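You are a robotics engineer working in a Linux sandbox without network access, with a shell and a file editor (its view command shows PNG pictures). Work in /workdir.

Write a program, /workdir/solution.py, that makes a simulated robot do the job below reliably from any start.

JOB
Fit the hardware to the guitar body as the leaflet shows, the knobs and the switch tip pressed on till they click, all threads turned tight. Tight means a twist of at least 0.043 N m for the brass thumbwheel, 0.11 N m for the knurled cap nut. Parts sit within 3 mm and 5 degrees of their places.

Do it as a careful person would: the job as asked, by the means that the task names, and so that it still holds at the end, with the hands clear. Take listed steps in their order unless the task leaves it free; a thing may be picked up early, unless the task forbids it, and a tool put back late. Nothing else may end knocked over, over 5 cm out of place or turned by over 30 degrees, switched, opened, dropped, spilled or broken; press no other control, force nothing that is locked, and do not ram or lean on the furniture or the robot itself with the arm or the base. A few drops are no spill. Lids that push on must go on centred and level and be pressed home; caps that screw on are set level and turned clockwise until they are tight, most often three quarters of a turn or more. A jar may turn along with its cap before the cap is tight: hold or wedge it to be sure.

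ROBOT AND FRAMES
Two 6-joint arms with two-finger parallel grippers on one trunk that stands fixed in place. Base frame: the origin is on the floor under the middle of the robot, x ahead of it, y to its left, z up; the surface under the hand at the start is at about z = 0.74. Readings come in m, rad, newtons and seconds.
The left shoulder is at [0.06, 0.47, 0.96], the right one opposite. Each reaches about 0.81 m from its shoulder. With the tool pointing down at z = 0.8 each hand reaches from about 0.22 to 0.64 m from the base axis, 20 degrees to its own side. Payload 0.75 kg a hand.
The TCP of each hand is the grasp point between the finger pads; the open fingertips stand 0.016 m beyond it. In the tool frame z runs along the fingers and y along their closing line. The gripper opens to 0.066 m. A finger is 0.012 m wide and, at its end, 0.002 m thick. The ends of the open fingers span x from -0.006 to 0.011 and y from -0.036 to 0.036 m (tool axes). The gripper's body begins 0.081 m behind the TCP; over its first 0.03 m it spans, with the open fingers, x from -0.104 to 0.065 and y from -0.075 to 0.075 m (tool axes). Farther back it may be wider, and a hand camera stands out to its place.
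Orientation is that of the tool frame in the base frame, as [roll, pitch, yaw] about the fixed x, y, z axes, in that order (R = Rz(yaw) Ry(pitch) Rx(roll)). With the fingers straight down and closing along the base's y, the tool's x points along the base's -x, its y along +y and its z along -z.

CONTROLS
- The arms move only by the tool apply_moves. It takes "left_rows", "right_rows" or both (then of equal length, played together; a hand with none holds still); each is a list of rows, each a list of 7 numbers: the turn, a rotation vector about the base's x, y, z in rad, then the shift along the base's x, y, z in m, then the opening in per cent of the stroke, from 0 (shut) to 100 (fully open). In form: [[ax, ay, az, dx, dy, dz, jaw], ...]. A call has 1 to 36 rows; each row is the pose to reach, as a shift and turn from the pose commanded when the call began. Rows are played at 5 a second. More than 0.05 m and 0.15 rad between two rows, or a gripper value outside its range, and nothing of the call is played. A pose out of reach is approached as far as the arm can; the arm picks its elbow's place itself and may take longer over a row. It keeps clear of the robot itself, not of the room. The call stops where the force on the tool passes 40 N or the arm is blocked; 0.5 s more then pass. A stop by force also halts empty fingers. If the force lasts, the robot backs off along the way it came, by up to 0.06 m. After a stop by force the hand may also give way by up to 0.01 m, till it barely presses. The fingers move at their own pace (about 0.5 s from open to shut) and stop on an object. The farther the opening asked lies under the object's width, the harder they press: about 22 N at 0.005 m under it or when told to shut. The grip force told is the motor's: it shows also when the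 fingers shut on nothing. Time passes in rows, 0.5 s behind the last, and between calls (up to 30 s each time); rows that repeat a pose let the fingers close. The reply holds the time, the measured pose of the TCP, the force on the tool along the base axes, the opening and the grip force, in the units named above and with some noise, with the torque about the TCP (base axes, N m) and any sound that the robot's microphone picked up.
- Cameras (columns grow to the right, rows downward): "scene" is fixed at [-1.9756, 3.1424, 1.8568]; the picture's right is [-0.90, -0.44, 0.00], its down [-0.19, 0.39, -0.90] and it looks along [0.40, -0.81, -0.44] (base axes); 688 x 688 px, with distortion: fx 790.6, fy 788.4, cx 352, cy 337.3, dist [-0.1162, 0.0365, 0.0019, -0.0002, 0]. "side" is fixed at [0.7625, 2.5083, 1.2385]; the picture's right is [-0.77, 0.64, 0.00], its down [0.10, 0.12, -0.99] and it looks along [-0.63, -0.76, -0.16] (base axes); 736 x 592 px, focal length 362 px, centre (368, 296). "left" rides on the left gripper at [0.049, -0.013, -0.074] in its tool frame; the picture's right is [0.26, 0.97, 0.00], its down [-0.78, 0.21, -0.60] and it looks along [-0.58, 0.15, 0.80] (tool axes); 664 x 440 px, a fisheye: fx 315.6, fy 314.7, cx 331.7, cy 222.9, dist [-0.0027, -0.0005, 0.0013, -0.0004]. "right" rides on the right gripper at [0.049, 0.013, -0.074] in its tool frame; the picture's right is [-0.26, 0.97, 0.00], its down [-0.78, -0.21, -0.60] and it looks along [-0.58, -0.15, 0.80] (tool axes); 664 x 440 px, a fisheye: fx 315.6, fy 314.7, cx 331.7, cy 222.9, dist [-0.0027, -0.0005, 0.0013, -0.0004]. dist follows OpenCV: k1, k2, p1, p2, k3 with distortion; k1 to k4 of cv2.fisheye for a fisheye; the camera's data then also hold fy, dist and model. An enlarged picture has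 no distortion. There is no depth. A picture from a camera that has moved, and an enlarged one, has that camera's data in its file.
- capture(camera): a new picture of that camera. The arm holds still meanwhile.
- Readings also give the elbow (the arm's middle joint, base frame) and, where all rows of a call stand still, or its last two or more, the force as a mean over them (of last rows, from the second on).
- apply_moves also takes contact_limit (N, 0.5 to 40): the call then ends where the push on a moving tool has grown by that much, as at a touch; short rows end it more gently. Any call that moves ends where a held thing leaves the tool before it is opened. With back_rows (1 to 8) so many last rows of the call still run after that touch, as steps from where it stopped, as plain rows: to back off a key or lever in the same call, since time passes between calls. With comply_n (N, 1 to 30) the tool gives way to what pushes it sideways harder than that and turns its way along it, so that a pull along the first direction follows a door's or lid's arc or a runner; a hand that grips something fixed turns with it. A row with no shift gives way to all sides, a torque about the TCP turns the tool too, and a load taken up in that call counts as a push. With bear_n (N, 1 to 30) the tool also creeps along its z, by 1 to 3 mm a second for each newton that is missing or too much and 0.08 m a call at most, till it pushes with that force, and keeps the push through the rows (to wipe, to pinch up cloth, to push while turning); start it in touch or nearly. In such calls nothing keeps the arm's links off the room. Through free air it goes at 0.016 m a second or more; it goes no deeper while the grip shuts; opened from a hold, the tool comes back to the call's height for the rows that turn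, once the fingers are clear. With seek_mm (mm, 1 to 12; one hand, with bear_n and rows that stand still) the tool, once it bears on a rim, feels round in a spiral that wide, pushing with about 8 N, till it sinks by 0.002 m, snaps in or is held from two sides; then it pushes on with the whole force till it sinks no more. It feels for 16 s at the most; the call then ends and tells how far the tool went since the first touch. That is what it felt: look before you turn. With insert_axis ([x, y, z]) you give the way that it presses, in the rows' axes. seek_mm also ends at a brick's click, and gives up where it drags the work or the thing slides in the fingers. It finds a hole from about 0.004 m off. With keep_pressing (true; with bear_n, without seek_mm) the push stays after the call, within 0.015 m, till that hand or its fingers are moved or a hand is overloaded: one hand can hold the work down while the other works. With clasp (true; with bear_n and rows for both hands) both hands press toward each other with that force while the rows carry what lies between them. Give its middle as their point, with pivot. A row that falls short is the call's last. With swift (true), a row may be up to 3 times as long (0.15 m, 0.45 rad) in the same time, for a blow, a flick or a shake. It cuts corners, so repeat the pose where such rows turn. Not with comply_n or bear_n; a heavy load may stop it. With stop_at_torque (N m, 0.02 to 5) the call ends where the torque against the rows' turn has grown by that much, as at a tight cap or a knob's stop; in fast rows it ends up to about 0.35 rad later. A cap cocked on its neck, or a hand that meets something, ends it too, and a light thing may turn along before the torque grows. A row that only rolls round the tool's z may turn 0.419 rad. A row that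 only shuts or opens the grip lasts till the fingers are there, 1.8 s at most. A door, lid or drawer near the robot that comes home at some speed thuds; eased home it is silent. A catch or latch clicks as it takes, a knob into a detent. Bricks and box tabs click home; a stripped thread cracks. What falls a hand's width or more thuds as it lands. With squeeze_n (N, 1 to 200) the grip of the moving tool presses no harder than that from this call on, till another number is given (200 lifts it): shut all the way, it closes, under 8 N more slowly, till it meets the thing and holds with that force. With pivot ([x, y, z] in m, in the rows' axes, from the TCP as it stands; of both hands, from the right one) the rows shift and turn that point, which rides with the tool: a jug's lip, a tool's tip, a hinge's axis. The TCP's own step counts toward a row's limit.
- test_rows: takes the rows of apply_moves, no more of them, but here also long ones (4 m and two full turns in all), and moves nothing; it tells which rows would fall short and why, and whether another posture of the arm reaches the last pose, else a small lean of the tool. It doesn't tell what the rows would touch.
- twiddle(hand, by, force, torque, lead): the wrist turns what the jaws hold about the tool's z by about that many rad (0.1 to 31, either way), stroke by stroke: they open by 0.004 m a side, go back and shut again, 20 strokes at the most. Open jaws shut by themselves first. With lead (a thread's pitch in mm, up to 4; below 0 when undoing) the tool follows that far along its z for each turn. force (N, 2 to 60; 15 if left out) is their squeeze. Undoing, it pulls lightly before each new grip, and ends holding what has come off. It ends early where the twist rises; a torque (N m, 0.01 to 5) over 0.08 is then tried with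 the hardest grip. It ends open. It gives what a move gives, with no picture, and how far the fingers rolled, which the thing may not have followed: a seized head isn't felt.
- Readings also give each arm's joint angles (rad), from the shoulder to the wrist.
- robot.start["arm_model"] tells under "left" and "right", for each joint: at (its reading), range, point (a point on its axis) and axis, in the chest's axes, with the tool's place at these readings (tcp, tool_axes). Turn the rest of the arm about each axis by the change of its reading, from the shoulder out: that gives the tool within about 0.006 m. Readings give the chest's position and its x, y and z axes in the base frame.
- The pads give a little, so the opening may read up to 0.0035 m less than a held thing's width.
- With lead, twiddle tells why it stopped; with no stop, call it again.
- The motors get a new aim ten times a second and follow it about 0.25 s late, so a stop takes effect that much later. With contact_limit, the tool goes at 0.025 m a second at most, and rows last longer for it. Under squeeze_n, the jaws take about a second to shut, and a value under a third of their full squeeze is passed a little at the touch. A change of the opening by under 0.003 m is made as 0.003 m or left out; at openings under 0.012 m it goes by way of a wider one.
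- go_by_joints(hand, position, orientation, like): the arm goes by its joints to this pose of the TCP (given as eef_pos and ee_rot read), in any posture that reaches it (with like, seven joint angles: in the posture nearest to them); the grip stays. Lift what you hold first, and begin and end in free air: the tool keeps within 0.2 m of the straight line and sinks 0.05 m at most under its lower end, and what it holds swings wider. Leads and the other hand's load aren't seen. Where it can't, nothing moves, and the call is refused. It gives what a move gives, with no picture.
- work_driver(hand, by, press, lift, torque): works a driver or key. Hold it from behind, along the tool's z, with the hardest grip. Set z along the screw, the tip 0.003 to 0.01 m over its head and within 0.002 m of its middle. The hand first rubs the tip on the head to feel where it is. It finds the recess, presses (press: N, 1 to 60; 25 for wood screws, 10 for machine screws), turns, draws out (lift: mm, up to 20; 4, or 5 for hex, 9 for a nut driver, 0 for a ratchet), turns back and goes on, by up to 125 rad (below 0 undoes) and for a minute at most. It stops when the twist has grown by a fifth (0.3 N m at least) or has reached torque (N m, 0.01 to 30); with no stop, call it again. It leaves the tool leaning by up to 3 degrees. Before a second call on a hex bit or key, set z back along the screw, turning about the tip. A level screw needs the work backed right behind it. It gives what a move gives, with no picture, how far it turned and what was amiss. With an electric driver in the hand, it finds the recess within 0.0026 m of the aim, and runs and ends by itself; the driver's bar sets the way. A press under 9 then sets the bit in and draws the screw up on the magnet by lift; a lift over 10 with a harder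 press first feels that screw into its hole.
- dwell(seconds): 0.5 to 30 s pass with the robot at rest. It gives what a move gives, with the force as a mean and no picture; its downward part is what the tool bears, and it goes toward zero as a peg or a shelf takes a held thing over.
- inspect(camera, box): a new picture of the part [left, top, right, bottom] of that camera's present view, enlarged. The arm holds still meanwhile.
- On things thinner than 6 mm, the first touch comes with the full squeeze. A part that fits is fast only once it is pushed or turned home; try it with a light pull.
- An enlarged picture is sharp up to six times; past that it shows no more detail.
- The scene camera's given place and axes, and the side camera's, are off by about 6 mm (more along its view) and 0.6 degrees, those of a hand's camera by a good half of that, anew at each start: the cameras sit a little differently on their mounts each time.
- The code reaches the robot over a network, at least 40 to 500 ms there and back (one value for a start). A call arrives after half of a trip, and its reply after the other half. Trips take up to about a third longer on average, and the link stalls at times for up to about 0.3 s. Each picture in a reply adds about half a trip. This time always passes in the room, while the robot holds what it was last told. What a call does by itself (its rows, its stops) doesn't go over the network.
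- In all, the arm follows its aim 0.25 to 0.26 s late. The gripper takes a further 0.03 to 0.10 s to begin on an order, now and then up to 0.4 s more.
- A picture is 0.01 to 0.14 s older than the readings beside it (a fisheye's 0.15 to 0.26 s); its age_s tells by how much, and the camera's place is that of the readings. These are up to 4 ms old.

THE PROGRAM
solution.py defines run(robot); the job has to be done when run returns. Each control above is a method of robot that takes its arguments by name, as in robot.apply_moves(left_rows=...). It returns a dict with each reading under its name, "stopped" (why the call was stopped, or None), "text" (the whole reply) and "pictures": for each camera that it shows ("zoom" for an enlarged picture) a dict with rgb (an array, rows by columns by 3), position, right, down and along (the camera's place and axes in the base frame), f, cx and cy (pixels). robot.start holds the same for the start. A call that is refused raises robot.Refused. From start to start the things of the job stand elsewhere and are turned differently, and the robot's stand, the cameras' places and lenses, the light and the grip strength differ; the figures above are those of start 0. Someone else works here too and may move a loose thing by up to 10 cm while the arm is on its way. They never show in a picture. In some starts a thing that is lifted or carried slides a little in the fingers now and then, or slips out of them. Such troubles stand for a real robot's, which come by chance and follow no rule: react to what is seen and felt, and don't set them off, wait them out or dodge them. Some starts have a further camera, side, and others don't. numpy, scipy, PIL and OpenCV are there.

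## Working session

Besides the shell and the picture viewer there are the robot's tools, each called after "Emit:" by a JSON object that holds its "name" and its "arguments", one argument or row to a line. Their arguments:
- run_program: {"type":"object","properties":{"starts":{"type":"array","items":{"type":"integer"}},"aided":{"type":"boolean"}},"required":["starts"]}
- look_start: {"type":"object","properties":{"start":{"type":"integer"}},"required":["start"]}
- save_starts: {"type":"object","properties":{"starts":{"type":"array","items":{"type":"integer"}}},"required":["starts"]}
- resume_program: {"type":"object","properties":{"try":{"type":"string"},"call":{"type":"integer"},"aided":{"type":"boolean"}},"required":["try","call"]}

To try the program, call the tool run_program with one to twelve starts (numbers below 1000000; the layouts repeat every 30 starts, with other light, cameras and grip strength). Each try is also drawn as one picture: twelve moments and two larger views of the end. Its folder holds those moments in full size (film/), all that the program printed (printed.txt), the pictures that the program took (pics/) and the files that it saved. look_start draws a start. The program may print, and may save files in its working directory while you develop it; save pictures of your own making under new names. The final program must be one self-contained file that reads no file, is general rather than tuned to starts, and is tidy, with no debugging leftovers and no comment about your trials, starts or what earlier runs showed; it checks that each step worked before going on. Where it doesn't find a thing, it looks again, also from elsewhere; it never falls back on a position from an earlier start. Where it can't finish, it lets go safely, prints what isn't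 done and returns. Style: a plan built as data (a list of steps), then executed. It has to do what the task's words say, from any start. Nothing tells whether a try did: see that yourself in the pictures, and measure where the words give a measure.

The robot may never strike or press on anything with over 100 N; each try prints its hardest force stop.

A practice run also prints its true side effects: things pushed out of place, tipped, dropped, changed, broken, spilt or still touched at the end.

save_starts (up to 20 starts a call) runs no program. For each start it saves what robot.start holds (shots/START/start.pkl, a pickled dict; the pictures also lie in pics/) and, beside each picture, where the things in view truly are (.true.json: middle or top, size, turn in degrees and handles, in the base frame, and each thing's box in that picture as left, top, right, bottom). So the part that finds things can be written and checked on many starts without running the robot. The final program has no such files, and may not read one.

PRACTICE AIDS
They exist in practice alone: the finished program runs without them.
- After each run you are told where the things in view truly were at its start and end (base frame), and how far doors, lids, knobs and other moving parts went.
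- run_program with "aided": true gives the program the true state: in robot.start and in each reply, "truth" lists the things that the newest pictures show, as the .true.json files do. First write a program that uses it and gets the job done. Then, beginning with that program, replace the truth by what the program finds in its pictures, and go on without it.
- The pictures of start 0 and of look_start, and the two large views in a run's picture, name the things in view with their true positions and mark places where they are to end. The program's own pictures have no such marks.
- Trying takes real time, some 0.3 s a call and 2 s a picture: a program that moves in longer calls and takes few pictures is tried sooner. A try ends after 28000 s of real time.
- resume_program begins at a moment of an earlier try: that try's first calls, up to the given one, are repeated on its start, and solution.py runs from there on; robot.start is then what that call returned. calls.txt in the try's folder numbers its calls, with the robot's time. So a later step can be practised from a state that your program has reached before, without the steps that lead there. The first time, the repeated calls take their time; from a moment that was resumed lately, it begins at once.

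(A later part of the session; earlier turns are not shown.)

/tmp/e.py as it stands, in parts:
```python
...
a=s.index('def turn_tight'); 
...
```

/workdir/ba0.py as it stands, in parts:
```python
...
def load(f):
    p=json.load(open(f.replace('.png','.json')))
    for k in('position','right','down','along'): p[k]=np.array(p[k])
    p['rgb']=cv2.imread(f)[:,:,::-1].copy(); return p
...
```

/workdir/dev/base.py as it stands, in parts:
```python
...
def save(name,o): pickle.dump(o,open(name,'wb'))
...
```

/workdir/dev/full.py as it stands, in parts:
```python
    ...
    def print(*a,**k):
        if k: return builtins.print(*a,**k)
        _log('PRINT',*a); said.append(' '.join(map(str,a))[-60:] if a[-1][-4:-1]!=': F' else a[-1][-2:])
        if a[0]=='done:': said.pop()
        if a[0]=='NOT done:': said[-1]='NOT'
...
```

```bash
cd /workdir; ls -la /tmp/*.png; python3 - <<'EOF'
import glob
from PIL import Image, ImageDraw
ps=sorted(glob.glob('runs/004_start0/pics/*_zoom.png'))
print(ps,[Image.open(p).size for p in ps])
EOF
```

```text
-rw-r--r-- 1 agent agent 1369670 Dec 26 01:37 /tmp/a.png
-rw-r--r-- 1 agent agent 2343225 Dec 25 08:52 /tmp/b.png
-rw-r--r-- 1 agent agent 3809482 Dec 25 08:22 /tmp/left0.png
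-rw-r--r-- 1 agent agent 3550745 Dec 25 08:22 /tmp/left1.png
-rw-r--r-- 1 agent agent 3809470 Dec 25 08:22 /tmp/left2.png
-rw-r--r-- 1 agent agent 3537526 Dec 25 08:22 /tmp/right0.png
-rw-r--r-- 1 agent agent 3535480 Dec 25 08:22 /tmp/right1.png
-rw-r--r-- 1 agent agent 3778145 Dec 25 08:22 /tmp/right2.png
-rw-r--r-- 1 agent agent  485692 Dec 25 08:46 /tmp/v11.png
-rw-r--r-- 1 agent agent  478830 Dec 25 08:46 /tmp/v12.png
-rw-r--r-- 1 agent agent  575974 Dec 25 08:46 /tmp/v14.png
-rw-r--r-- 1 agent agent  580547 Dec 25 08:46 /tmp/v16.png
-rw-r--r-- 1 agent agent  558231 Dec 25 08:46 /tmp/v18.png
-rw-r--r-- 1 agent agent  475833 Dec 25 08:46 /tmp/v2.png
-rw-r--r-- 1 agent agent  580885 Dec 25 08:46 /tmp/v20.png
-rw-r--r-- 1 agent agent  587725 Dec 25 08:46 /tmp/v22.png
-rw-r--r-- 1 agent agent  545278 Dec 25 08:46 /tmp/v24.png
-rw-r--r-- 1 agent agent  485482 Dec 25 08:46 /tmp/v5.png
-rw-r--r-- 1 agent agent  478606 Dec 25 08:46 /tmp/v8.png
['runs/004_start0/pics/005_zoom.png', 'runs/004_start0/pics/008_zoom.png'] [(664, 664), (664, 664)]
```

```bash
cd /workdir; python3 - <<'EOF'
import glob
from PIL import Image
ps=sorted(glob.glob('runs/004_start0/pics/*_zoom.png'))+sorted(glob.glob('runs/005_start0/pics/*_zoom.png'))[:4]
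sheet=Image.new('RGB',(500*3,500*2))
for i,p in enumerate(ps[:6]):
    im=Image.open(p).convert('RGB'); im.thumbnail((500,500)); sheet.paste(im,(500*(i%3),500*(i//3)))
sheet.save('/tmp/a.png'); print(ps)
EOF
```

```text
['runs/004_start0/pics/005_zoom.png', 'runs/004_start0/pics/008_zoom.png', 'runs/005_start0/pics/005_zoom.png', 'runs/005_start0/pics/008_zoom.png', 'runs/005_start0/pics/009_zoom.png', 'runs/005_start0/pics/010_zoom.png']
```

View /tmp/a.png

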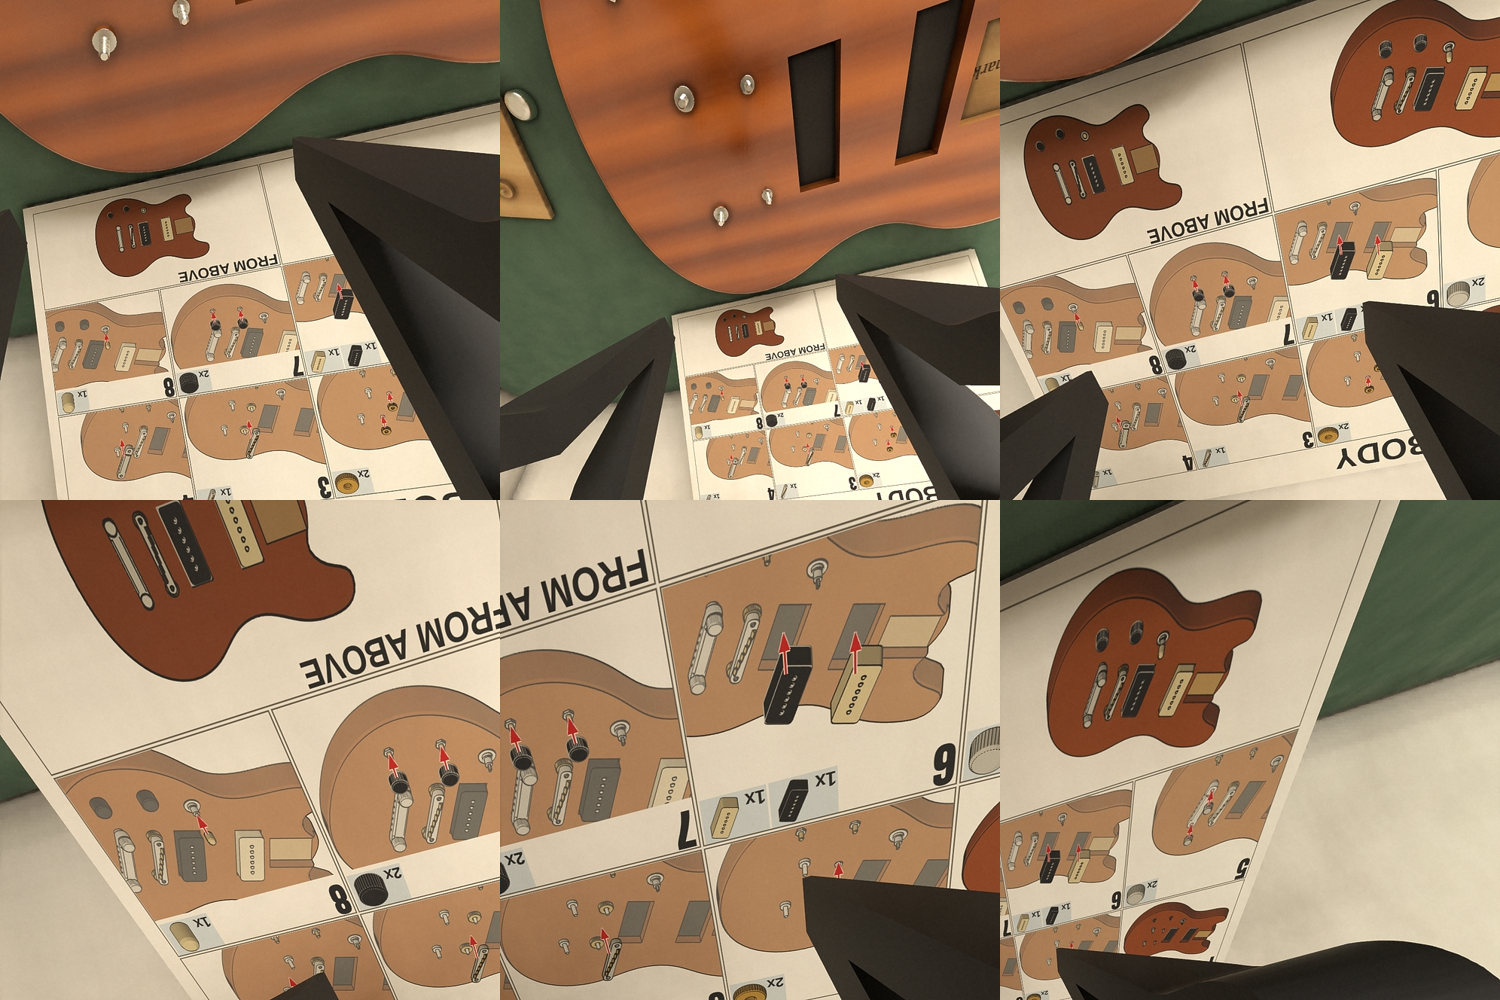

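```bash
cd /workdir; cat > t76.py <<'EOF'
import glob,json,sys,cv2,numpy as np
from PIL import Image
ds=sorted(glob.glob('runs/026_*')+glob.glob('runs/029_*'))
print(json.load(open(sorted(glob.glob(ds[0]+'/pics/*_zoom.json'))[0])))
print(sorted(p.split('/')[-1] for p in glob.glob(ds[0]+'/pics/*.png'))[:30])
EOF
python3 t76.py; sed -n 1,80p src/10_picture.py
```

```text
{'position': [0.3571, -0.0654, 1.0305], 'right': [0.2527, 0.9676, -0.0068], 'down': [0.7566, -0.1932, 0.6248], 'along': [0.6032, -0.1631, -0.7808], 'f': 670.7, 'cx': 301.6, 'cy': 341.5, 'age_s': 0.225}
['000_left.png', '000_right.png', '000_scene.png', '000_side.png', '003_left.png', '007_right.png', '010_right.png', '014_zoom.png', '017_zoom.png', '021_zoom.png', '027_zoom.png', '031_zoom.png', '034_zoom.png', '039_left.png', '042_left.png', '046_left.png', '049_left.png', '053_left.png', '056_right.png', '060_right.png', '063_right.png', '067_right.png', '070_right.png', '074_zoom.png', '078_zoom.png', '087_zoom.png', '102_zoom.png', '111_zoom.png', '125_zoom.png', '143_right.png']
# ---------------------------------------------------------------- pictures and edge fitting

class Lens:
    """A pinhole or fisheye projection between camera coordinates and pixels."""

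    def __init__(self, data):
        self.focal = np.array([data["f"], data.get("fy", data["f"])], float)
        self.centre = np.array([data["cx"], data["cy"]], float) - 0.5
        self.fisheye = np.array(data["dist"][:4]) if data.get("model") == "fisheye" else None
        self.size = np.array(data["rgb"].shape[1::-1])

    def bend(self, angle):
        return 1 + angle ** 2 * np.polyval(self.fisheye[::-1], angle ** 2)

    def pixels(self, points):
        points = np.atleast_2d(points)
        if self.fisheye is None:
            scale = 1 / np.maximum(points[:, 2], 1e-4)
        else:
            radius = np.maximum(np.hypot(points[:, 0], points[:, 1]), 1e-9)
            angle = np.arctan2(radius, points[:, 2])
            scale = angle * self.bend(angle) / radius
        return points[:, :2] * scale[:, None] * self.focal + self.centre

    def rays(self, pixels):
        flat = (np.atleast_2d(pixels) - self.centre) / self.focal
        if self.fisheye is None:
            return unit(np.c_[flat, np.ones(len(flat))])
        radius = np.maximum(np.hypot(*flat.T), 1e-9)
        angle = radius / self.bend(radius / self.bend(radius))
        return np.c_[flat * (np.sin(angle) / radius)[:, None], np.cos(angle)]

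    def shows(self, pixels, margin=4):
        return ((pixels > margin) & (pixels < self.size - 1 - margin)).all(1)


class Picture(Lens):
    """A picture with the place of its camera and the solids (camera frame) that block its view."""

    def __init__(self, data, camera=None, blockers=(), cloth=None):
        super().__init__(data)
        self.image = np.asarray(data["rgb"], np.float32)[..., :3]
        self.camera = camera
        self.blockers = list(blockers)
        self.cloth = cloth
        self.zoom = self.focal[0] / 315

    def colours(self, pixels, image=None):
        pixels = pixels.astype(np.float32)
        return cv2.remap(self.image if image is None else image, pixels[..., 0], pixels[..., 1],
                         cv2.INTER_LINEAR, borderMode=cv2.BORDER_REPLICATE)

    def blocked(self, points, margin=0.012):
        out = points[:, 2] < 0.01
        for solid in self.blockers:
            out |= behind(points, solid, margin)
        return out

    def sight(self, points):
        """Which points of the room are in clear view, and their pixels."""
        points = carry(inverse(self.camera), points)
        pixels = self.pixels(points)
        seen = self.shows(pixels) & (unit(points)[:, 2] > 0.5)
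        seen[seen] = ~self.blocked(points[seen], 0.03)
        return seen, pixels


def outline_of(points):
    """Indices, in order, of the camera-frame points that make the outline of their convex hull."""
    flat = points[:, :2] / np.maximum(points[:, 2:], 1e-3)
    return cv2.convexHull((flat * 1000).astype(np.float32), returnPoints=False).ravel()


def behind(points, solid, margin):
    """Which points appear inside a convex solid's outline, widened by an angle."""
    corners = solid[outline_of(solid)]
    walls = unit(np.cross(corners, np.roll(corners, -1, 0)))
    walls *= np.sign(walls @ corners.mean(0))[:, None]
    return (unit(points) @ walls.T).min(1) > -margin
```

```bash
cd /workdir; cat > t76.py <<'EOF'
import glob,json,sys,cv2,numpy as np
from PIL import Image, ImageDraw
ds=sorted(glob.glob('runs/026_*')+glob.glob('runs/029_*'))
W,H=300,260
sheet=Image.new('RGB',(W*6,H*4))
for i,d in enumerate(ds):
    p=[p for p in sorted(glob.glob(d+'/pics/*_right.png'))][2]
    j=json.load(open(p[:-3]+'json')); im=np.array(Image.open(p).convert('RGB'))
    best=None
    for p in sorted(glob.glob(d+'/pics/0*_zoom.png'))[:6]:
        im=np.array(Image.open(p).convert('RGB')).astype(float)
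        w=((im.min(2)>130)&(im.max(2)-im.min(2)<60)).mean()
        if best is None or w>best[0]: best=(w,p)
    im=Image.open(best[1]).convert('RGB').rotate(180); 
    im=im.crop((0,0,im.width,im.height*6//10)); im.thumbnail((W,H)); ImageDraw.Draw(im).text((4,4),d[-3:],fill='red')
    sheet.paste(im,(W*(i%6),H*(i//6)))
sheet.save('/tmp/a.png')
EOF
python3 t76.py
```

```text
(no output)
```

View /tmp/a.png

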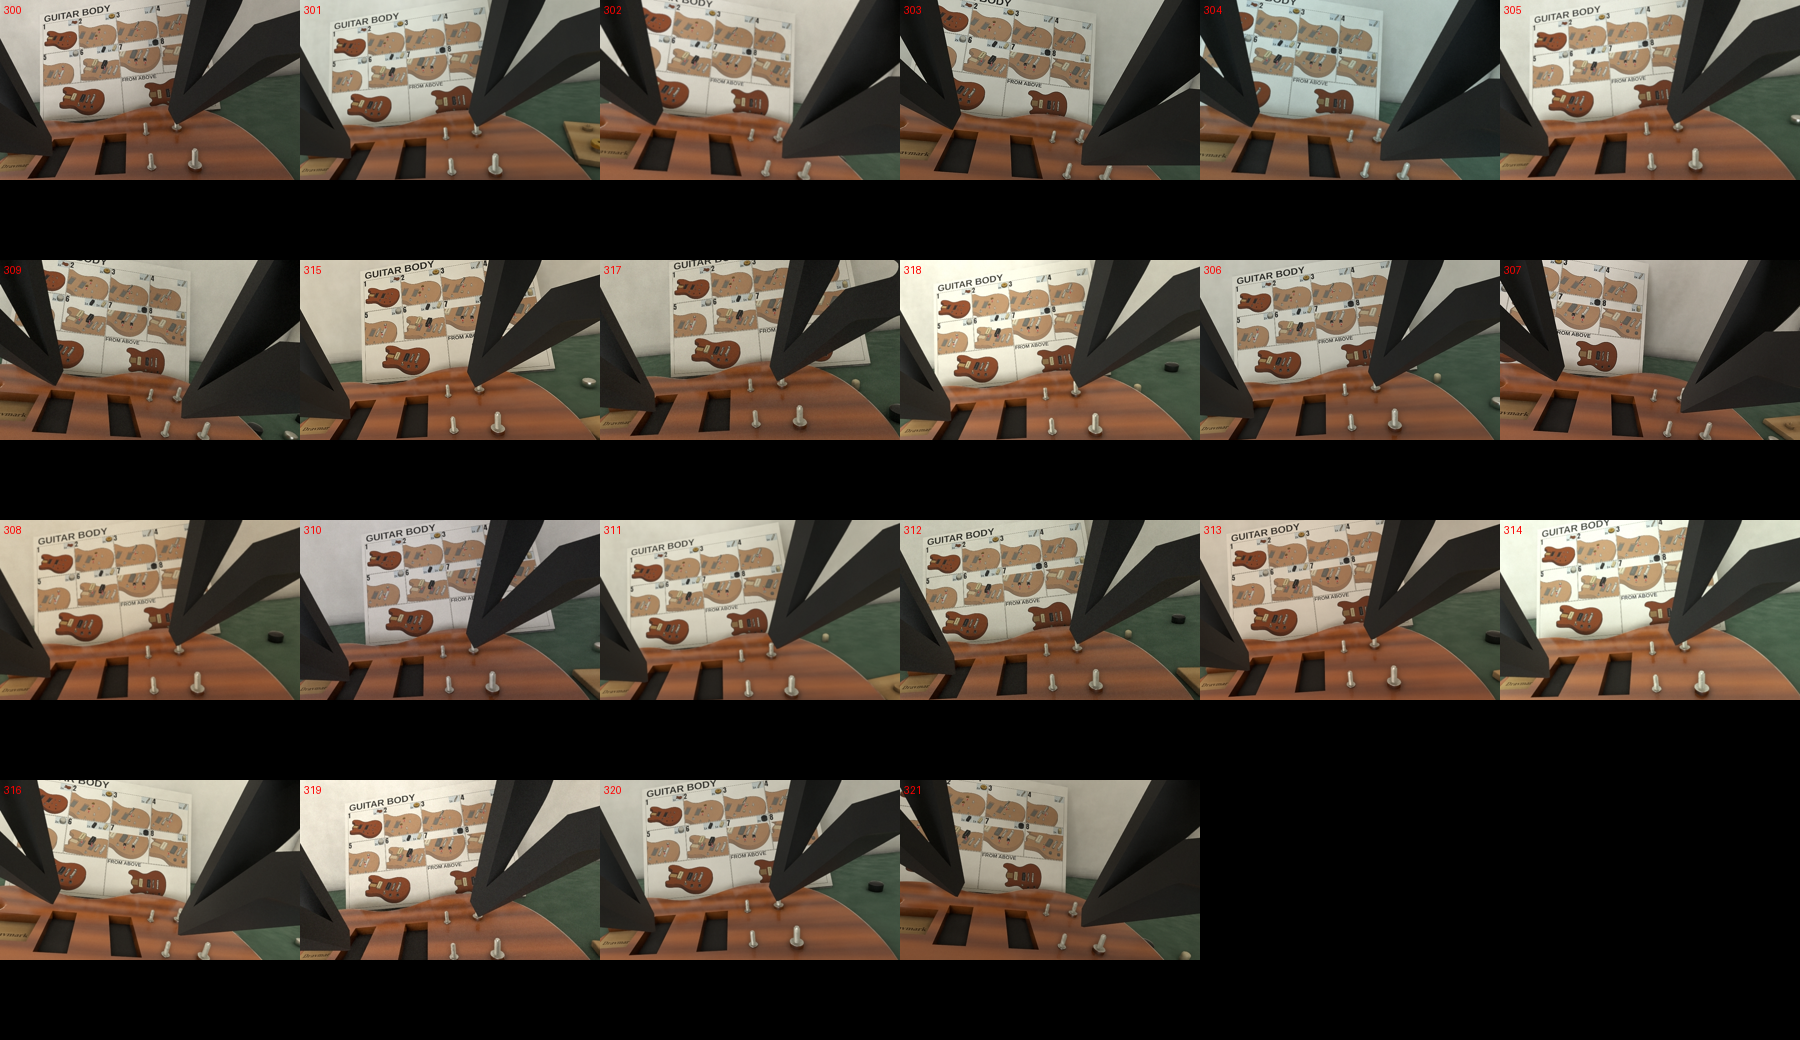

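Emit:
{"name": "run_program", "arguments": {
  "starts": [322,323,324,325,326,327,328,329,70023,80015,90015,600017]
}}

```text
start 322: the program ran to its end; ended at 1073 s after 641 calls; force stops 0; side effects: none; picture: runs/030_start322/film.png
truly, at the start (base frame, m): cream pickup middle [0.424, 0.337, 0.753], turned -63.0 degrees; black pickup middle [0.554, 0.419, 0.753], turned 88.0 degrees; bridge middle [0.55, 0.221, 0.747], turned 77.0 degrees; stop tailpiece middle [0.658, 0.343, 0.747], turned 22.0 degrees; brass thumbwheel middle [0.396, -0.295, 0.759], turned 103.0 degrees; brass thumbwheel middle [0.406, -0.339, 0.759], turned 103.0 degrees; knurled cap nut middle [0.389, -0.179, 0.747], turned -112.0 degrees; knurled cap nut middle [0.668, -0.302, 0.747], turned 117.0 degrees; control knob middle [0.741, -0.298, 0.748], turned -8.0 degrees; control knob middle [0.578, -0.366, 0.748], turned -105.0 degrees; switch tip middle [0.466, -0.449, 0.748], turned -92.0 degrees; peg board middle [0.435, -0.332, 0.75], turned -77.0 degrees; guitar body middle [0.568, -0.014, 0.773], turned -90.0 degrees
truly, at the end (base frame, m): cream pickup middle [0.441, 0.044, 0.781], turned -124.0 degrees; black pickup middle [0.394, -0.026, 0.781], turned 56.0 degrees; bridge middle [0.366, -0.065, 0.797], turned -125.0 degrees; stop tailpiece middle [0.34, -0.103, 0.794], turned 55.0 degrees; brass thumbwheel middle [0.397, -0.086, 0.787], turned 130.0 degrees; brass thumbwheel middle [0.336, -0.044, 0.787], turned 89.0 degrees; knurled cap nut middle [0.374, -0.126, 0.805], turned 34.0 degrees; knurled cap nut middle [0.307, -0.08, 0.805], turned -59.0 degrees; control knob middle [0.249, -0.067, 0.794], turned 62.0 degrees; control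 knob middle [0.275, -0.007, 0.794], turned -51.0 degrees; switch tip middle [0.327, 0.033, 0.805], turned -35.0 degrees; peg board middle [0.435, -0.332, 0.75], turned -77.0 degrees; pole piece middle [0.225, 0.673, 0.758], turned 90.0 degrees; pole piece middle [0.225, 0.701, 0.758], turned 90.0 degrees; wound coil middle [0.31, 0.705, 0.747], turned -86.0 degrees; pickup cover middle [0.4, 0.7, 0.752], turned -93.0 degrees
done: look over the table
done: bring the guitar body within reach
done: thumbwheel onto the near post
done: thumbwheel onto the far post
done: bridge onto the posts
done: tailpiece onto the studs
done: cap nut onto the near stud
done: cap nut onto the far stud
done: cream pickup into the neck cavity
done: black pickup into the bridge cavity
done: knob onto the first shaft
done: knob onto the second shaft
done: switch tip onto the lever

start 323: the program ran to its end; ended at 1497 s after 759 calls; force stops 0; side effects: none; picture: runs/030_start323/film.png
truly, at the start (base frame, m): cream pickup middle [0.353, 0.25, 0.753], turned 107.0 degrees; black pickup middle [0.467, 0.28, 0.753], turned -43.0 degrees; bridge middle [0.643, 0.443, 0.747], turned 100.0 degrees; stop tailpiece middle [0.578, 0.26, 0.747], turned -6.0 degrees; brass thumbwheel middle [0.455, -0.3, 0.759], turned 90.0 degrees; brass thumbwheel middle [0.455, -0.345, 0.759], turned 90.0 degrees; knurled cap nut middle [0.483, -0.25, 0.747], turned -94.0 degrees; knurled cap nut middle [0.519, -0.444, 0.747], turned 157.0 degrees; control knob middle [0.625, -0.355, 0.748], turned 14.0 degrees; control knob middle [0.644, -0.296, 0.748], turned 82.0 degrees; switch tip middle [0.636, -0.234, 0.748], turned 137.0 degrees; peg board middle [0.485, -0.345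, 0.75], turned -90.0 degrees; guitar body middle [0.568, -0.014, 0.773], turned -90.0 degrees
truly, at the end (base frame, m): cream pickup middle [0.428, 0.042, 0.781], turned 54.0 degrees; black pickup middle [0.378, -0.025, 0.781], turned -126.0 degrees; bridge middle [0.35, -0.064, 0.797], turned 54.0 degrees; stop tailpiece middle [0.324, -0.101, 0.794], turned 54.0 degrees; brass thumbwheel middle [0.38, -0.086, 0.787], turned 114.0 degrees; brass thumbwheel middle [0.32, -0.042, 0.787], turned 83.0 degrees; knurled cap nut middle [0.356, -0.126, 0.805], turned 60.0 degrees; knurled cap nut middle [0.29, -0.077, 0.805], turned 1.0 degrees; control knob middle [0.26, -0.004, 0.794], turned 72.0 degrees; control knob middle [0.232, -0.063, 0.794], turned 135.0 degrees; switch tip middle [0.313, 0.035, 0.805], turned 119.0 degrees; peg board middle [0.484, -0.345, 0.75], turned -90.0 degrees; pole piece middle [0.225, 0.673, 0.758], turned 90.0 degrees; pole piece middle [0.225, 0.701, 0.758], turned 90.0 degrees; wound coil middle [0.31, 0.705, 0.747], turned -86.0 degrees; pickup cover middle [0.4, 0.7, 0.752], turned -93.0 degrees
done: look over the table
bring the guitar body within reach: the cap nut slipped out of the fingers
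done: bring the guitar body within reach
done: thumbwheel onto the near post
done: thumbwheel onto the far post
bridge onto the posts: the bridge slipped out of the fingers
done: bridge onto the posts
done: tailpiece onto the studs
done: cap nut onto the near stud
done: cap nut onto the far stud
cream pickup into the neck cavity: the cream pickup slipped out of the fingers
done: cream pickup into the neck cavity
done: black pickup into the bridge cavity
done: knob onto the first shaft
done: knob onto the second shaft
done: switch tip onto the lever

start 324: the program ran to its end; ended at 1160 s after 624 calls; force stops 0; side effects: none; picture: runs/030_start324/film.png
truly, at the start (base frame, m): cream pickup middle [0.507, 0.316, 0.753], turned 172.0 degrees; black pickup middle [0.597, 0.481, 0.753], turned -105.0 degrees; bridge middle [0.685, 0.263, 0.747], turned -82.0 degrees; stop tailpiece middle [0.357, 0.342, 0.747], turned 35.0 degrees; brass thumbwheel middle [0.369, -0.316, 0.759], turned 90.0 degrees; brass thumbwheel middle [0.369, -0.361, 0.759], turned 90.0 degrees; knurled cap nut middle [0.379, -0.1, 0.747], turned -131.0 degrees; control knob middle [0.662, -0.338, 0.748], turned -67.0 degrees; control knob middle [0.535, -0.283, 0.748], turned 173.0 degrees; switch tip middle [0.444, -0.331, 0.755], turned -36.0 degrees; peg board middle [0.399, -0.361, 0.75], turned -90.0 degrees; guitar body middle [0.568, -0.014, 0.773], turned -90.0 degrees
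truly, at the end (base frame, m): cream pickup middle [0.436, 0.04, 0.781], turned -124.0 degrees; black pickup middle [0.388, -0.029, 0.781], turned -124.0 degrees; bridge middle [0.361, -0.07, 0.797], turned -124.0 degrees; stop tailpiece middle [0.335, -0.107, 0.794], turned -124.0 degrees; brass thumbwheel middle [0.391, -0.09, 0.787], turned 57.0 degrees; brass thumbwheel middle [0.33, -0.049, 0.787], turned 134.0 degrees; knurled cap nut middle [0.301, -0.084, 0.805], turned 25.0 degrees; knurled cap nut middle [0.369, -0.131, 0.805], turned 29.0 degrees; control knob middle [0.243, -0.072, 0.794], turned -12.0 degrees; control knob middle [0.269, -0.012, 0.794], turned -143.0 degrees; switch tip middle [0.321, 0.028, 0.804], turned -80.0 degrees; peg board middle [0.399, -0.361, 0.75], turned -90.0 degrees; pole piece middle [0.225, 0.673, 0.758], turned 90.0 degrees; pole piece middle [0.225, 0.701, 0.758], turned 90.0 degrees; wound coil middle [0.31, 0.705, 0.747], turned -86.0 degrees; pickup cover middle [0.4, 0.7, 0.752], turned -93.0 degrees
done: look over the table
done: bring the guitar body within reach
done: thumbwheel onto the near post
done: thumbwheel onto the far post
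done: bridge onto the posts
done: tailpiece onto the studs
done: cap nut onto the near stud
done: cap nut onto the far stud
done: cream pickup into the neck cavity
done: black pickup into the bridge cavity
done: knob onto the first shaft
done: knob onto the second shaft
done: switch tip onto the lever

start 325: the program ran to its end; ended at 1028 s after 638 calls; force stops 0; side effects: none; picture: runs/030_start325/film.png
truly, at the start (base frame, m): cream pickup middle [0.572, 0.256, 0.753], turned 19.0 degrees; black pickup middle [0.291, 0.347, 0.753], turned 2.0 degrees; bridge middle [0.464, 0.285, 0.747], turned -107.0 degrees; stop tailpiece middle [0.319, 0.132, 0.747], turned -54.0 degrees; brass thumbwheel middle [0.461, -0.279, 0.759], turned 102.0 degrees; brass thumbwheel middle [0.47, -0.323, 0.759], turned 102.0 degrees; knurled cap nut middle [0.661, -0.422, 0.747], turned -73.0 degrees; knurled cap nut middle [0.388, -0.138, 0.747], turned 53.0 degrees; control knob middle [0.623, -0.309, 0.748], turned -7.0 degrees; control knob middle [0.679, -0.465, 0.748], turned -160.0 degrees; switch tip middle [0.419, -0.368, 0.748], turned -5.0 degrees; peg board middle [0.499, -0.317, 0.75], turned -78.0 degrees; guitar body middle [0.568, -0.014, 0.773], turned -90.0 degrees
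truly, at the end (base frame, m): cream pickup middle [0.435, 0.046, 0.781], turned 55.0 degrees; black pickup middle [0.388, -0.024, 0.781], turned 55.0 degrees; bridge middle [0.361, -0.063, 0.797], turned -125.0 degrees; stop tailpiece middle [0.334, -0.101, 0.794], turned -125.0 degrees; brass thumbwheel middle [0.391, -0.084, 0.787], turned 134.0 degrees; brass thumbwheel middle [0.33, -0.042, 0.787], turned 145.0 degrees; knurled cap nut middle [0.368, -0.124, 0.805], turned -9.0 degrees; knurled cap nut middle [0.3, -0.078, 0.805], turned -143.0 degrees; control knob middle [0.269, -0.005, 0.794], turned 48.0 degrees; control knob middle [0.243, -0.065, 0.794], turned -89.0 degrees; switch tip middle [0.321, 0.035, 0.804], turned 54.0 degrees; peg board middle [0.499, -0.317, 0.75], turned -78.0 degrees; wound coil middle [0.31, 0.705, 0.747], turned -86.0 degrees; drilled block middle [0.225, 0.715, 0.747], turned -90.0 degrees; pickup cover middle [0.4, 0.7, 0.752], turned -93.0 degrees
done: look over the table
done: bring the guitar body within reach
done: thumbwheel onto the near post
done: thumbwheel onto the far post
done: bridge onto the posts
done: tailpiece onto the studs
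done: cap nut onto the near stud
done: cap nut onto the far stud
done: cream pickup into the neck cavity
done: black pickup into the bridge cavity
done: knob onto the first shaft
done: knob onto the second shaft
done: switch tip onto the lever

start 326: the program ran to its end; ended at 1400 s after 799 calls; force stops 0; side effects: none; picture: runs/030_start326/film.png
truly, at the start (base frame, m): cream pickup middle [0.415, 0.29, 0.753], turned -55.0 degrees; black pickup middle [0.323, 0.291, 0.753], turned -170.0 degrees; bridge middle [0.732, 0.308, 0.747], turned -24.0 degrees; stop tailpiece middle [0.593, 0.336, 0.747], turned -2.0 degrees; brass thumbwheel middle [0.471, -0.287, 0.759], turned 77.0 degrees; brass thumbwheel middle [0.461, -0.331, 0.759], turned 77.0 degrees; knurled cap nut middle [0.371, -0.371, 0.747], turned 179.0 degrees; knurled cap nut middle [0.66, -0.38, 0.747], turned -46.0 degrees; control knob middle [0.718, -0.462, 0.748], turned -14.0 degrees; control knob middle [0.484, -0.527, 0.748], turned -175.0 degrees; switch tip middle [0.639, -0.356, 0.748], turned -116.0 degrees; peg board middle [0.49, -0.338, 0.75], turned -103.0 degrees; guitar body middle [0.568, -0.014, 0.773], turned -90.0 degrees
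truly, at the end (base frame, m): cream pickup middle [0.431, 0.048, 0.781], turned -127.0 degrees; black pickup middle [0.381, -0.019, 0.781], turned -127.0 degrees; bridge middle [0.352, -0.057, 0.797], turned 53.0 degrees; stop tailpiece middle [0.325, -0.095, 0.794], turned 53.0 degrees; brass thumbwheel middle [0.382, -0.08, 0.787], turned 92.0 degrees; brass thumbwheel middle [0.323, -0.036, 0.787], turned 114.0 degrees; knurled cap nut middle [0.292, -0.07, 0.805], turned 8.0 degrees; knurled cap nut middle [0.358, -0.119, 0.805], turned 150.0 degrees; control knob middle [0.235, -0.055, 0.794], turned 37.0 degrees; control knob middle [0.263, 0.004, 0.794], turned -106.0 degrees; switch tip middle [0.316, 0.041, 0.804], turned -81.0 degrees; peg board middle [0.49, -0.338, 0.75], turned -103.0 degrees; pole piece middle [0.225, 0.673, 0.758], turned 90.0 degrees; pole piece middle [0.225, 0.701, 0.758], turned 90.0 degrees; wound coil middle [0.31, 0.705, 0.747], turned -86.0 degrees; pickup cover middle [0.4, 0.7, 0.752], turned -93.0 degrees
done: look over the table
done: bring the guitar body within reach
done: thumbwheel onto the near post
done: thumbwheel onto the far post
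done: bridge onto the posts
tailpiece onto the studs: the tailpiece slipped out of the fingers
done: tailpiece onto the studs
done: cap nut onto the near stud
done: cap nut onto the far stud
done: cream pickup into the neck cavity
done: black pickup into the bridge cavity
done: knob onto the first shaft
knob onto the second shaft: the knob missed its shaft
knob onto the second shaft: the knob slipped out of the fingers
done: knob onto the second shaft
done: switch tip onto the lever

start 327: the program ran to its end; ended at 1367 s after 827 calls; force stops 0; side effects: none; picture: runs/030_start327/film.png
truly, at the start (base frame, m): cream pickup middle [0.626, 0.314, 0.753], turned -168.0 degrees; black pickup middle [0.515, 0.426, 0.753], turned -15.0 degrees; bridge middle [0.601, 0.444, 0.747], turned -126.0 degrees; stop tailpiece middle [0.352, 0.126, 0.747], turned -43.0 degrees; brass thumbwheel middle [0.404, -0.321, 0.759], turned 89.0 degrees; brass thumbwheel middle [0.403, -0.366, 0.759], turned 89.0 degrees; knurled cap nut middle [0.362, -0.4, 0.747], turned -6.0 degrees; knurled cap nut middle [0.362, -0.076, 0.747], turned 20.0 degrees; control knob middle [0.532, -0.42, 0.748], turned 20.0 degrees; control knob middle [0.363, -0.259, 0.748], turned -93.0 degrees; switch tip middle [0.568, -0.399, 0.748], turned 166.0 degrees; guitar body middle [0.568, -0.014, 0.773], turned -90.0 degrees; peg board middle [0.433, -0.366, 0.75], turned -91.0 degrees
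truly, at the end (base frame, m): cream pickup middle [0.431, 0.04, 0.781], turned -123.0 degrees; black pickup middle [0.384, -0.03, 0.781], turned -123.0 degrees; bridge middle [0.358, -0.071, 0.797], turned 57.0 degrees; stop tailpiece middle [0.333, -0.11, 0.794], turned -123.0 degrees; brass thumbwheel middle [0.389, -0.091, 0.787], turned 114.0 degrees; brass thumbwheel middle [0.327, -0.051, 0.787], turned 119.0 degrees; knurled cap nut middle [0.299, -0.087, 0.805], turned -159.0 degrees; knurled cap nut middle [0.367, -0.132, 0.805], turned 163.0 degrees; control knob middle [0.241, -0.076, 0.794], turned 78.0 degrees; control knob middle [0.265, -0.015, 0.794], turned -65.0 degrees; switch tip middle [0.316, 0.026, 0.805], turned -156.0 degrees; peg board middle [0.432, -0.366, 0.75], turned -91.0 degrees; pole piece middle [0.225, 0.673, 0.758], turned 90.0 degrees; pole piece middle [0.225, 0.701, 0.758], turned 90.0 degrees; wound coil middle [0.31, 0.705, 0.747], turned -86.0 degrees; pickup cover middle [0.4, 0.7, 0.752], turned -93.0 degrees
done: look over the table
done: bring the guitar body within reach
done: thumbwheel onto the near post
done: thumbwheel onto the far post
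done: bridge onto the posts
tailpiece onto the studs: the tailpiece slipped out of the fingers
done: tailpiece onto the studs
done: cap nut onto the near stud
done: cap nut onto the far stud
cream pickup into the neck cavity: the cream pickup slipped out of the fingers
done: cream pickup into the neck cavity
done: black pickup into the bridge cavity
done: knob onto the first shaft
done: knob onto the second shaft
done: switch tip onto the lever

start 328: the program ran to its end; ended at 1931 s after 1130 calls; force stops 0; side effects: none; picture: runs/030_start328/film.png
truly, at the start (base frame, m): cream pickup middle [0.405, 0.454, 0.753], turned -78.0 degrees; black pickup middle [0.33, 0.074, 0.753], turned 177.0 degrees; bridge middle [0.656, 0.339, 0.747], turned 21.0 degrees; stop tailpiece middle [0.512, 0.241, 0.747], turned -91.0 degrees; brass thumbwheel middle [0.447, -0.269, 0.759], turned 80.0 degrees; brass thumbwheel middle [0.439, -0.313, 0.759], turned 80.0 degrees; knurled cap nut middle [0.391, -0.352, 0.747], turned 95.0 degrees; knurled cap nut middle [0.583, -0.405, 0.747], turned -1.0 degrees; control knob middle [0.367, -0.351, 0.748], turned 122.0 degrees; control knob middle [0.655, -0.336, 0.748], turned 55.0 degrees; switch tip middle [0.673, -0.442, 0.748], turned -40.0 degrees; peg board middle [0.469, -0.318, 0.75], turned -100.0 degrees; guitar body middle [0.568, -0.014, 0.773], turned -90.0 degrees
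truly, at the end (base frame, m): cream pickup middle [0.405, 0.454, 0.753], turned -78.0 degrees; black pickup middle [0.437, 0.356, 0.753], turned -108.0 degrees; bridge middle [0.355, -0.058, 0.797], turned 54.0 degrees; stop tailpiece middle [0.327, -0.095, 0.794], turned -126.0 degrees; brass thumbwheel middle [0.384, -0.08, 0.787], turned 43.0 degrees; brass thumbwheel middle [0.324, -0.036, 0.787], turned 66.0 degrees; knurled cap nut middle [0.294, -0.071, 0.805], turned -65.0 degrees; knurled cap nut middle [0.361, -0.119, 0.805], turned -176.0 degrees; control knob middle [0.347, -0.406, 0.748], turned 138.0 degrees; control knob middle [0.655, -0.336, 0.748], turned 55.0 degrees; switch tip middle [0.673, -0.442, 0.748], turned -40.0 degrees; peg board middle [0.469, -0.318, 0.75], turned -99.0 degrees; wound coil middle [0.31, 0.705, 0.747], turned -86.0 degrees; drilled block middle [0.225, 0.715, 0.747], turned -90.0 degrees; pickup cover middle [0.4, 0.7, 0.752], turned -93.0 degrees
done: look over the table
done: bring the guitar body within reach
done: thumbwheel onto the near post
done: thumbwheel onto the far post
done: bridge onto the posts
done: tailpiece onto the studs
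done: cap nut onto the near stud
done: cap nut onto the far stud
cream pickup into the neck cavity: no cream pickup can be found
cream pickup into the neck cavity: no cream pickup can be found
cream pickup into the neck cavity: no cream pickup can be found
cream pickup into the neck cavity: no cream pickup can be found
cream pickup into the neck cavity: no cream pickup can be found
cream pickup into the neck cavity: no cream pickup can be found
cream pickup into the neck cavity: no cream pickup can be found
cream pickup into the neck cavity: no cream pickup can be found
NOT done: cream pickup into the neck cavity
NOT done: black pickup into the bridge cavity
NOT done: knob onto the first shaft
NOT done: knob onto the second shaft
NOT done: switch tip onto the lever

start 329: the program ran to its end; ended at 1266 s after 668 calls; force stops 0; side effects: none; picture: runs/030_start329/film.png
truly, at the start (base frame, m): cream pickup middle [0.498, 0.28, 0.753], turned -46.0 degrees; black pickup middle [0.607, 0.285, 0.753], turned 95.0 degrees; bridge middle [0.655, 0.36, 0.747], turned -77.0 degrees; stop tailpiece middle [0.771, 0.351, 0.747], turned -162.0 degrees; brass thumbwheel middle [0.467, -0.325, 0.759], turned 101.0 degrees; brass thumbwheel middle [0.476, -0.37, 0.759], turned 101.0 degrees; knurled cap nut middle [0.366, -0.199, 0.747], turned -101.0 degrees; knurled cap nut middle [0.406, -0.426, 0.747], turned 103.0 degrees; control knob middle [0.509, -0.252, 0.748], turned -65.0 degrees; control knob middle [0.32, -0.246, 0.748], turned 41.0 degrees; switch tip middle [0.601, -0.414, 0.748], turned -151.0 degrees; guitar body middle [0.568, -0.014, 0.773], turned -90.0 degrees; peg board middle [0.505, -0.364, 0.75], turned -79.0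 degrees
truly, at the end (base frame, m): cream pickup middle [0.434, 0.04, 0.781], turned -123.0 degrees; black pickup middle [0.388, -0.029, 0.781], turned 57.0 degrees; bridge middle [0.362, -0.07, 0.797], turned -124.0 degrees; stop tailpiece middle [0.336, -0.108, 0.794], turned 56.0 degrees; brass thumbwheel middle [0.392, -0.09, 0.787], turned 89.0 degrees; brass thumbwheel middle [0.33, -0.049, 0.787], turned 92.0 degrees; knurled cap nut middle [0.302, -0.085, 0.805], turned 54.0 degrees; knurled cap nut middle [0.37, -0.131, 0.805], turned -73.0 degrees; control knob middle [0.269, -0.014, 0.794], turned -37.0 degrees; control knob middle [0.244, -0.074, 0.794], turned 65.0 degrees; switch tip middle [0.32, 0.027, 0.804], turned -94.0 degrees; peg board middle [0.505, -0.364, 0.75], turned -79.0 degrees; pole piece middle [0.225, 0.673, 0.758], turned 90.0 degrees; pole piece middle [0.225, 0.701, 0.758], turned 90.0 degrees; wound coil middle [0.31, 0.705, 0.747], turned -86.0 degrees; drilled block middle [0.225, 0.715, 0.747], turned -90.0 degrees
done: look over the table
done: bring the guitar body within reach
done: thumbwheel onto the near post
done: thumbwheel onto the far post
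done: bridge onto the posts
done: tailpiece onto the studs
done: cap nut onto the near stud
done: cap nut onto the far stud
done: cream pickup into the neck cavity
done: black pickup into the bridge cavity
done: knob onto the first shaft
done: knob onto the second shaft
done: switch tip onto the lever

start 70023: the program ran to its end; ended at 1065 s after 595 calls; force stops 0; side effects: none; picture: runs/030_start70023/film.png
truly, at the start (base frame, m): cream pickup middle [0.317, 0.316, 0.753], turned 6.0 degrees; black pickup middle [0.48, 0.377, 0.753], turned -27.0 degrees; bridge middle [0.715, 0.301, 0.747], turned 69.0 degrees; stop tailpiece middle [0.596, 0.29, 0.747], turned 64.0 degrees; brass thumbwheel middle [0.457, -0.285, 0.759], turned 92.0 degrees; brass thumbwheel middle [0.459, -0.33, 0.759], turned 92.0 degrees; knurled cap nut middle [0.569, -0.453, 0.747], turned -107.0 degrees; knurled cap nut middle [0.378, -0.395, 0.747], turned -8.0 degrees; control knob middle [0.337, -0.273, 0.748], turned 95.0 degrees; control knob middle [0.751, -0.282, 0.748], turned -81.0 degrees; switch tip middle [0.572, -0.318, 0.748], turned -158.0 degrees; guitar body middle [0.568, -0.014, 0.773], turned -90.0 degrees; peg board middle [0.489, -0.328, 0.75], turned -88.0 degrees
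truly, at the end (base frame, m): cream pickup middle [0.437, 0.044, 0.781], turned 55.0 degrees; black pickup middle [0.388, -0.024, 0.781], turned -125.0 degrees; bridge middle [0.361, -0.064, 0.797], turned 55.0 degrees; stop tailpiece middle [0.334, -0.102, 0.794], turned 55.0 degrees; brass thumbwheel middle [0.391, -0.085, 0.787], turned 56.0 degrees; brass thumbwheel middle [0.33, -0.043, 0.787], turned 134.0 degrees; knurled cap nut middle [0.368, -0.125, 0.805], turned 84.0 degrees; knurled cap nut middle [0.301, -0.078, 0.805], turned 176.0 degrees; control knob middle [0.27, -0.005, 0.794], turned 134.0 degrees; control knob middle [0.243, -0.064, 0.794], turned -115.0 degrees; switch tip middle [0.322, 0.034, 0.804], turned -102.0 degrees; peg board middle [0.488, -0.329, 0.75], turned -88.0 degrees; pole piece middle [0.225, 0.673, 0.758], turned 90.0 degrees; pole piece middle [0.225, 0.701, 0.758], turned 90.0 degrees; wound coil middle [0.31, 0.705, 0.747], turned -86.0 degrees; drilled block middle [0.225, 0.715, 0.747], turned -90.0 degrees
done: look over the table
done: bring the guitar body within reach
done: thumbwheel onto the near post
done: thumbwheel onto the far post
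done: bridge onto the posts
done: tailpiece onto the studs
done: cap nut onto the near stud
done: cap nut onto the far stud
done: cream pickup into the neck cavity
done: black pickup into the bridge cavity
done: knob onto the first shaft
done: knob onto the second shaft
done: switch tip onto the lever

start 80015: the program ran to its end; ended at 1306 s after 622 calls; force stops 0; side effects: none; picture: runs/030_start80015/film.png
truly, at the start (base frame, m): cream pickup middle [0.544, 0.28, 0.753], turned -69.0 degrees; black pickup middle [0.333, 0.08, 0.753], turned -26.0 degrees; bridge middle [0.453, 0.379, 0.747], turned 87.0 degrees; stop tailpiece middle [0.703, 0.252, 0.747], turned -110.0 degrees; knurled cap nut middle [0.359, -0.097, 0.747], turned -34.0 degrees; knurled cap nut middle [0.675, -0.388, 0.747], turned 130.0 degrees; control knob middle [0.303, -0.378, 0.748], turned -167.0 degrees; switch tip middle [0.39, -0.3, 0.748], turned -167.0 degrees; guitar body middle [0.568, -0.064, 0.773], turned -90.0 degrees; peg board middle [0.524, -0.448, 0.75], turned -81.0 degrees
truly, at the end (base frame, m): cream pickup middle [0.446, 0.037, 0.781], turned -130.0 degrees; black pickup middle [0.393, -0.027, 0.781], turned 50.0 degrees; bridge middle [0.363, -0.065, 0.797], turned 51.0 degrees; stop tailpiece middle [0.334, -0.1, 0.794], turned -130.0 degrees; brass thumbwheel middle [0.334, -0.041, 0.787], turned 129.0 degrees; brass thumbwheel middle [0.391, -0.088, 0.787], turned 143.0 degrees; knurled cap nut middle [0.302, -0.074, 0.805], turned 116.0 degrees; knurled cap nut middle [0.365, -0.127, 0.805], turned -37.0 degrees; control knob middle [0.245, -0.056, 0.794], turned -146.0 degrees; control knob middle [0.277, 0.001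, 0.794], turned -115.0 degrees; switch tip middle [0.332, 0.036, 0.804], turned -127.0 degrees; pole piece middle [0.225, 0.623, 0.758], turned 90.0 degrees; pole piece middle [0.225, 0.651, 0.758], turned 90.0 degrees; peg board middle [0.524, -0.448, 0.75], turned -81.0 degrees; wound coil middle [0.31, 0.655, 0.747], turned -86.0 degrees; drilled block middle [0.225, 0.665, 0.747], turned -90.0 degrees
done: look over the table
done: bring the guitar body within reach
done: thumbwheel onto the near post
done: thumbwheel onto the far post
done: bridge onto the posts
done: tailpiece onto the studs
done: cap nut onto the near stud
done: cap nut onto the far stud
done: cream pickup into the neck cavity
done: black pickup into the bridge cavity
done: knob onto the first shaft
done: knob onto the second shaft
done: switch tip onto the lever

start 90015: the program ran to its end; ended at 1130 s after 709 calls; force stops 0; side effects: none; picture: runs/030_start90015/film.png
truly, at the start (base frame, m): cream pickup middle [0.346, 0.413, 0.753], turned 13.0 degrees; black pickup middle [0.642, 0.339, 0.753], turned 58.0 degrees; bridge middle [0.721, 0.251, 0.747], turned -109.0 degrees; stop tailpiece middle [0.443, 0.35, 0.747], turned 123.0 degrees; brass thumbwheel middle [0.496, -0.277, 0.759], turned 99.0 degrees; brass thumbwheel middle [0.503, -0.321, 0.759], turned 99.0 degrees; knurled cap nut middle [0.67, -0.319, 0.747], turned 2.0 degrees; knurled cap nut middle [0.369, -0.383, 0.747], turned -5.0 degrees; control knob middle [0.413, -0.259, 0.748], turned -73.0 degrees; control knob middle [0.638, -0.45, 0.748], turned -91.0 degrees; switch tip middle [0.363, -0.27, 0.748], turned -121.0 degrees; peg board middle [0.533, -0.317, 0.75], turned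 -81.0 degrees; guitar body middle [0.568, -0.014, 0.773], turned -90.0 degrees
truly, at the end (base frame, m): cream pickup middle [0.431, 0.037, 0.781], turned 56.0 degrees; black pickup middle [0.385, -0.032, 0.781], turned 55.0 degrees; bridge middle [0.358, -0.072, 0.797], turned -124.0 degrees; stop tailpiece middle [0.333, -0.11, 0.794], turned -124.0 degrees; brass thumbwheel middle [0.327, -0.051, 0.787], turned 49.0 degrees; brass thumbwheel middle [0.388, -0.093, 0.787], turned -51.0 degrees; knurled cap nut middle [0.366, -0.133, 0.805], turned 175.0 degrees; knurled cap nut middle [0.298, -0.087, 0.805], turned 179.0 degrees; control knob middle [0.266, -0.014, 0.794], turned -34.0 degrees; control knob middle [0.24, -0.074, 0.794], turned -21.0 degrees; switch tip middle [0.318, 0.026, 0.804], turned -80.0 degrees; peg board middle [0.532, -0.317, 0.75], turned -81.0 degrees; wound coil middle [0.31, 0.705, 0.747], turned -86.0 degrees; pickup cover middle [0.4, 0.7, 0.752], turned -93.0 degrees; drilled block middle [0.225, 0.715, 0.747], turned -90.0 degrees
done: look over the table
done: bring the guitar body within reach
thumbwheel onto the near post: the thumbwheel slipped out of the fingers
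done: thumbwheel onto the near post
done: thumbwheel onto the far post
done: bridge onto the posts
done: tailpiece onto the studs
done: cap nut onto the near stud
done: cap nut onto the far stud
done: cream pickup into the neck cavity
done: black pickup into the bridge cavity
done: knob onto the first shaft
done: knob onto the second shaft
done: switch tip onto the lever

start 600017: the program ran to its end; ended at 962 s after 577 calls; force stops 0; side effects: none; picture: runs/030_start600017/film.png
truly, at the start (base frame, m): cream pickup middle [0.326, 0.136, 0.753], turned -112.0 degrees; black pickup middle [0.373, 0.27, 0.753], turned -113.0 degrees; bridge middle [0.677, 0.268, 0.747], turned 35.0 degrees; stop tailpiece middle [0.528, 0.265, 0.747], turned -98.0 degrees; brass thumbwheel middle [0.371, -0.307, 0.759], turned 111.0 degrees; brass thumbwheel middle [0.387, -0.349, 0.759], turned 111.0 degrees; knurled cap nut middle [0.419, -0.355, 0.757], turned -118.0 degrees; knurled cap nut middle [0.611, -0.426, 0.747], turned -59.0 degrees; control knob middle [0.655, -0.418, 0.748], turned 74.0 degrees; control knob middle [0.579, -0.265, 0.748], turned 57.0 degrees; switch tip middle [0.655, -0.252, 0.748], turned -138.0 degrees; peg board middle [0.415, -0.339, 0.75], turned -69.0 degrees; guitar body middle [0.568, -0.014, 0.773], turned -90.0 degrees
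truly, at the end (base frame, m): cream pickup middle [0.425, 0.042, 0.781], turned -126.0 degrees; black pickup middle [0.376, -0.025, 0.781], turned -126.0 degrees; bridge middle [0.348, -0.064, 0.797], turned 54.0 degrees; stop tailpiece middle [0.321, -0.102, 0.794], turned -126.0 degrees; brass thumbwheel middle [0.378, -0.086, 0.787], turned 134.0 degrees; brass thumbwheel middle [0.318, -0.043, 0.787], turned 84.0 degrees; knurled cap nut middle [0.354, -0.126, 0.805], turned 69.0 degrees; knurled cap nut middle [0.288, -0.078, 0.805], turned 147.0 degrees; control knob middle [0.23, -0.064, 0.794], turned 144.0 degrees; control knob middle [0.258, -0.005, 0.794], turned 114.0 degrees; switch tip middle [0.31, 0.034, 0.804], turned -67.0 degrees; peg board middle [0.415, -0.339, 0.75], turned -69.0 degrees; pole piece middle [0.225, 0.673, 0.758], turned 90.0 degrees; pole piece middle [0.225, 0.701, 0.758], turned 90.0 degrees; wound coil middle [0.31, 0.705, 0.747], turned -86.0 degrees; pickup cover middle [0.4, 0.7, 0.752], turned -93.0 degrees
done: look over the table
done: bring the guitar body within reach
done: thumbwheel onto the near post
done: thumbwheel onto the far post
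done: bridge onto the posts
done: tailpiece onto the studs
done: cap nut onto the near stud
done: cap nut onto the far stud
done: cream pickup into the neck cavity
done: black pickup into the bridge cavity
done: knob onto the first shaft
done: knob onto the second shaft
done: switch tip onto the lever
```

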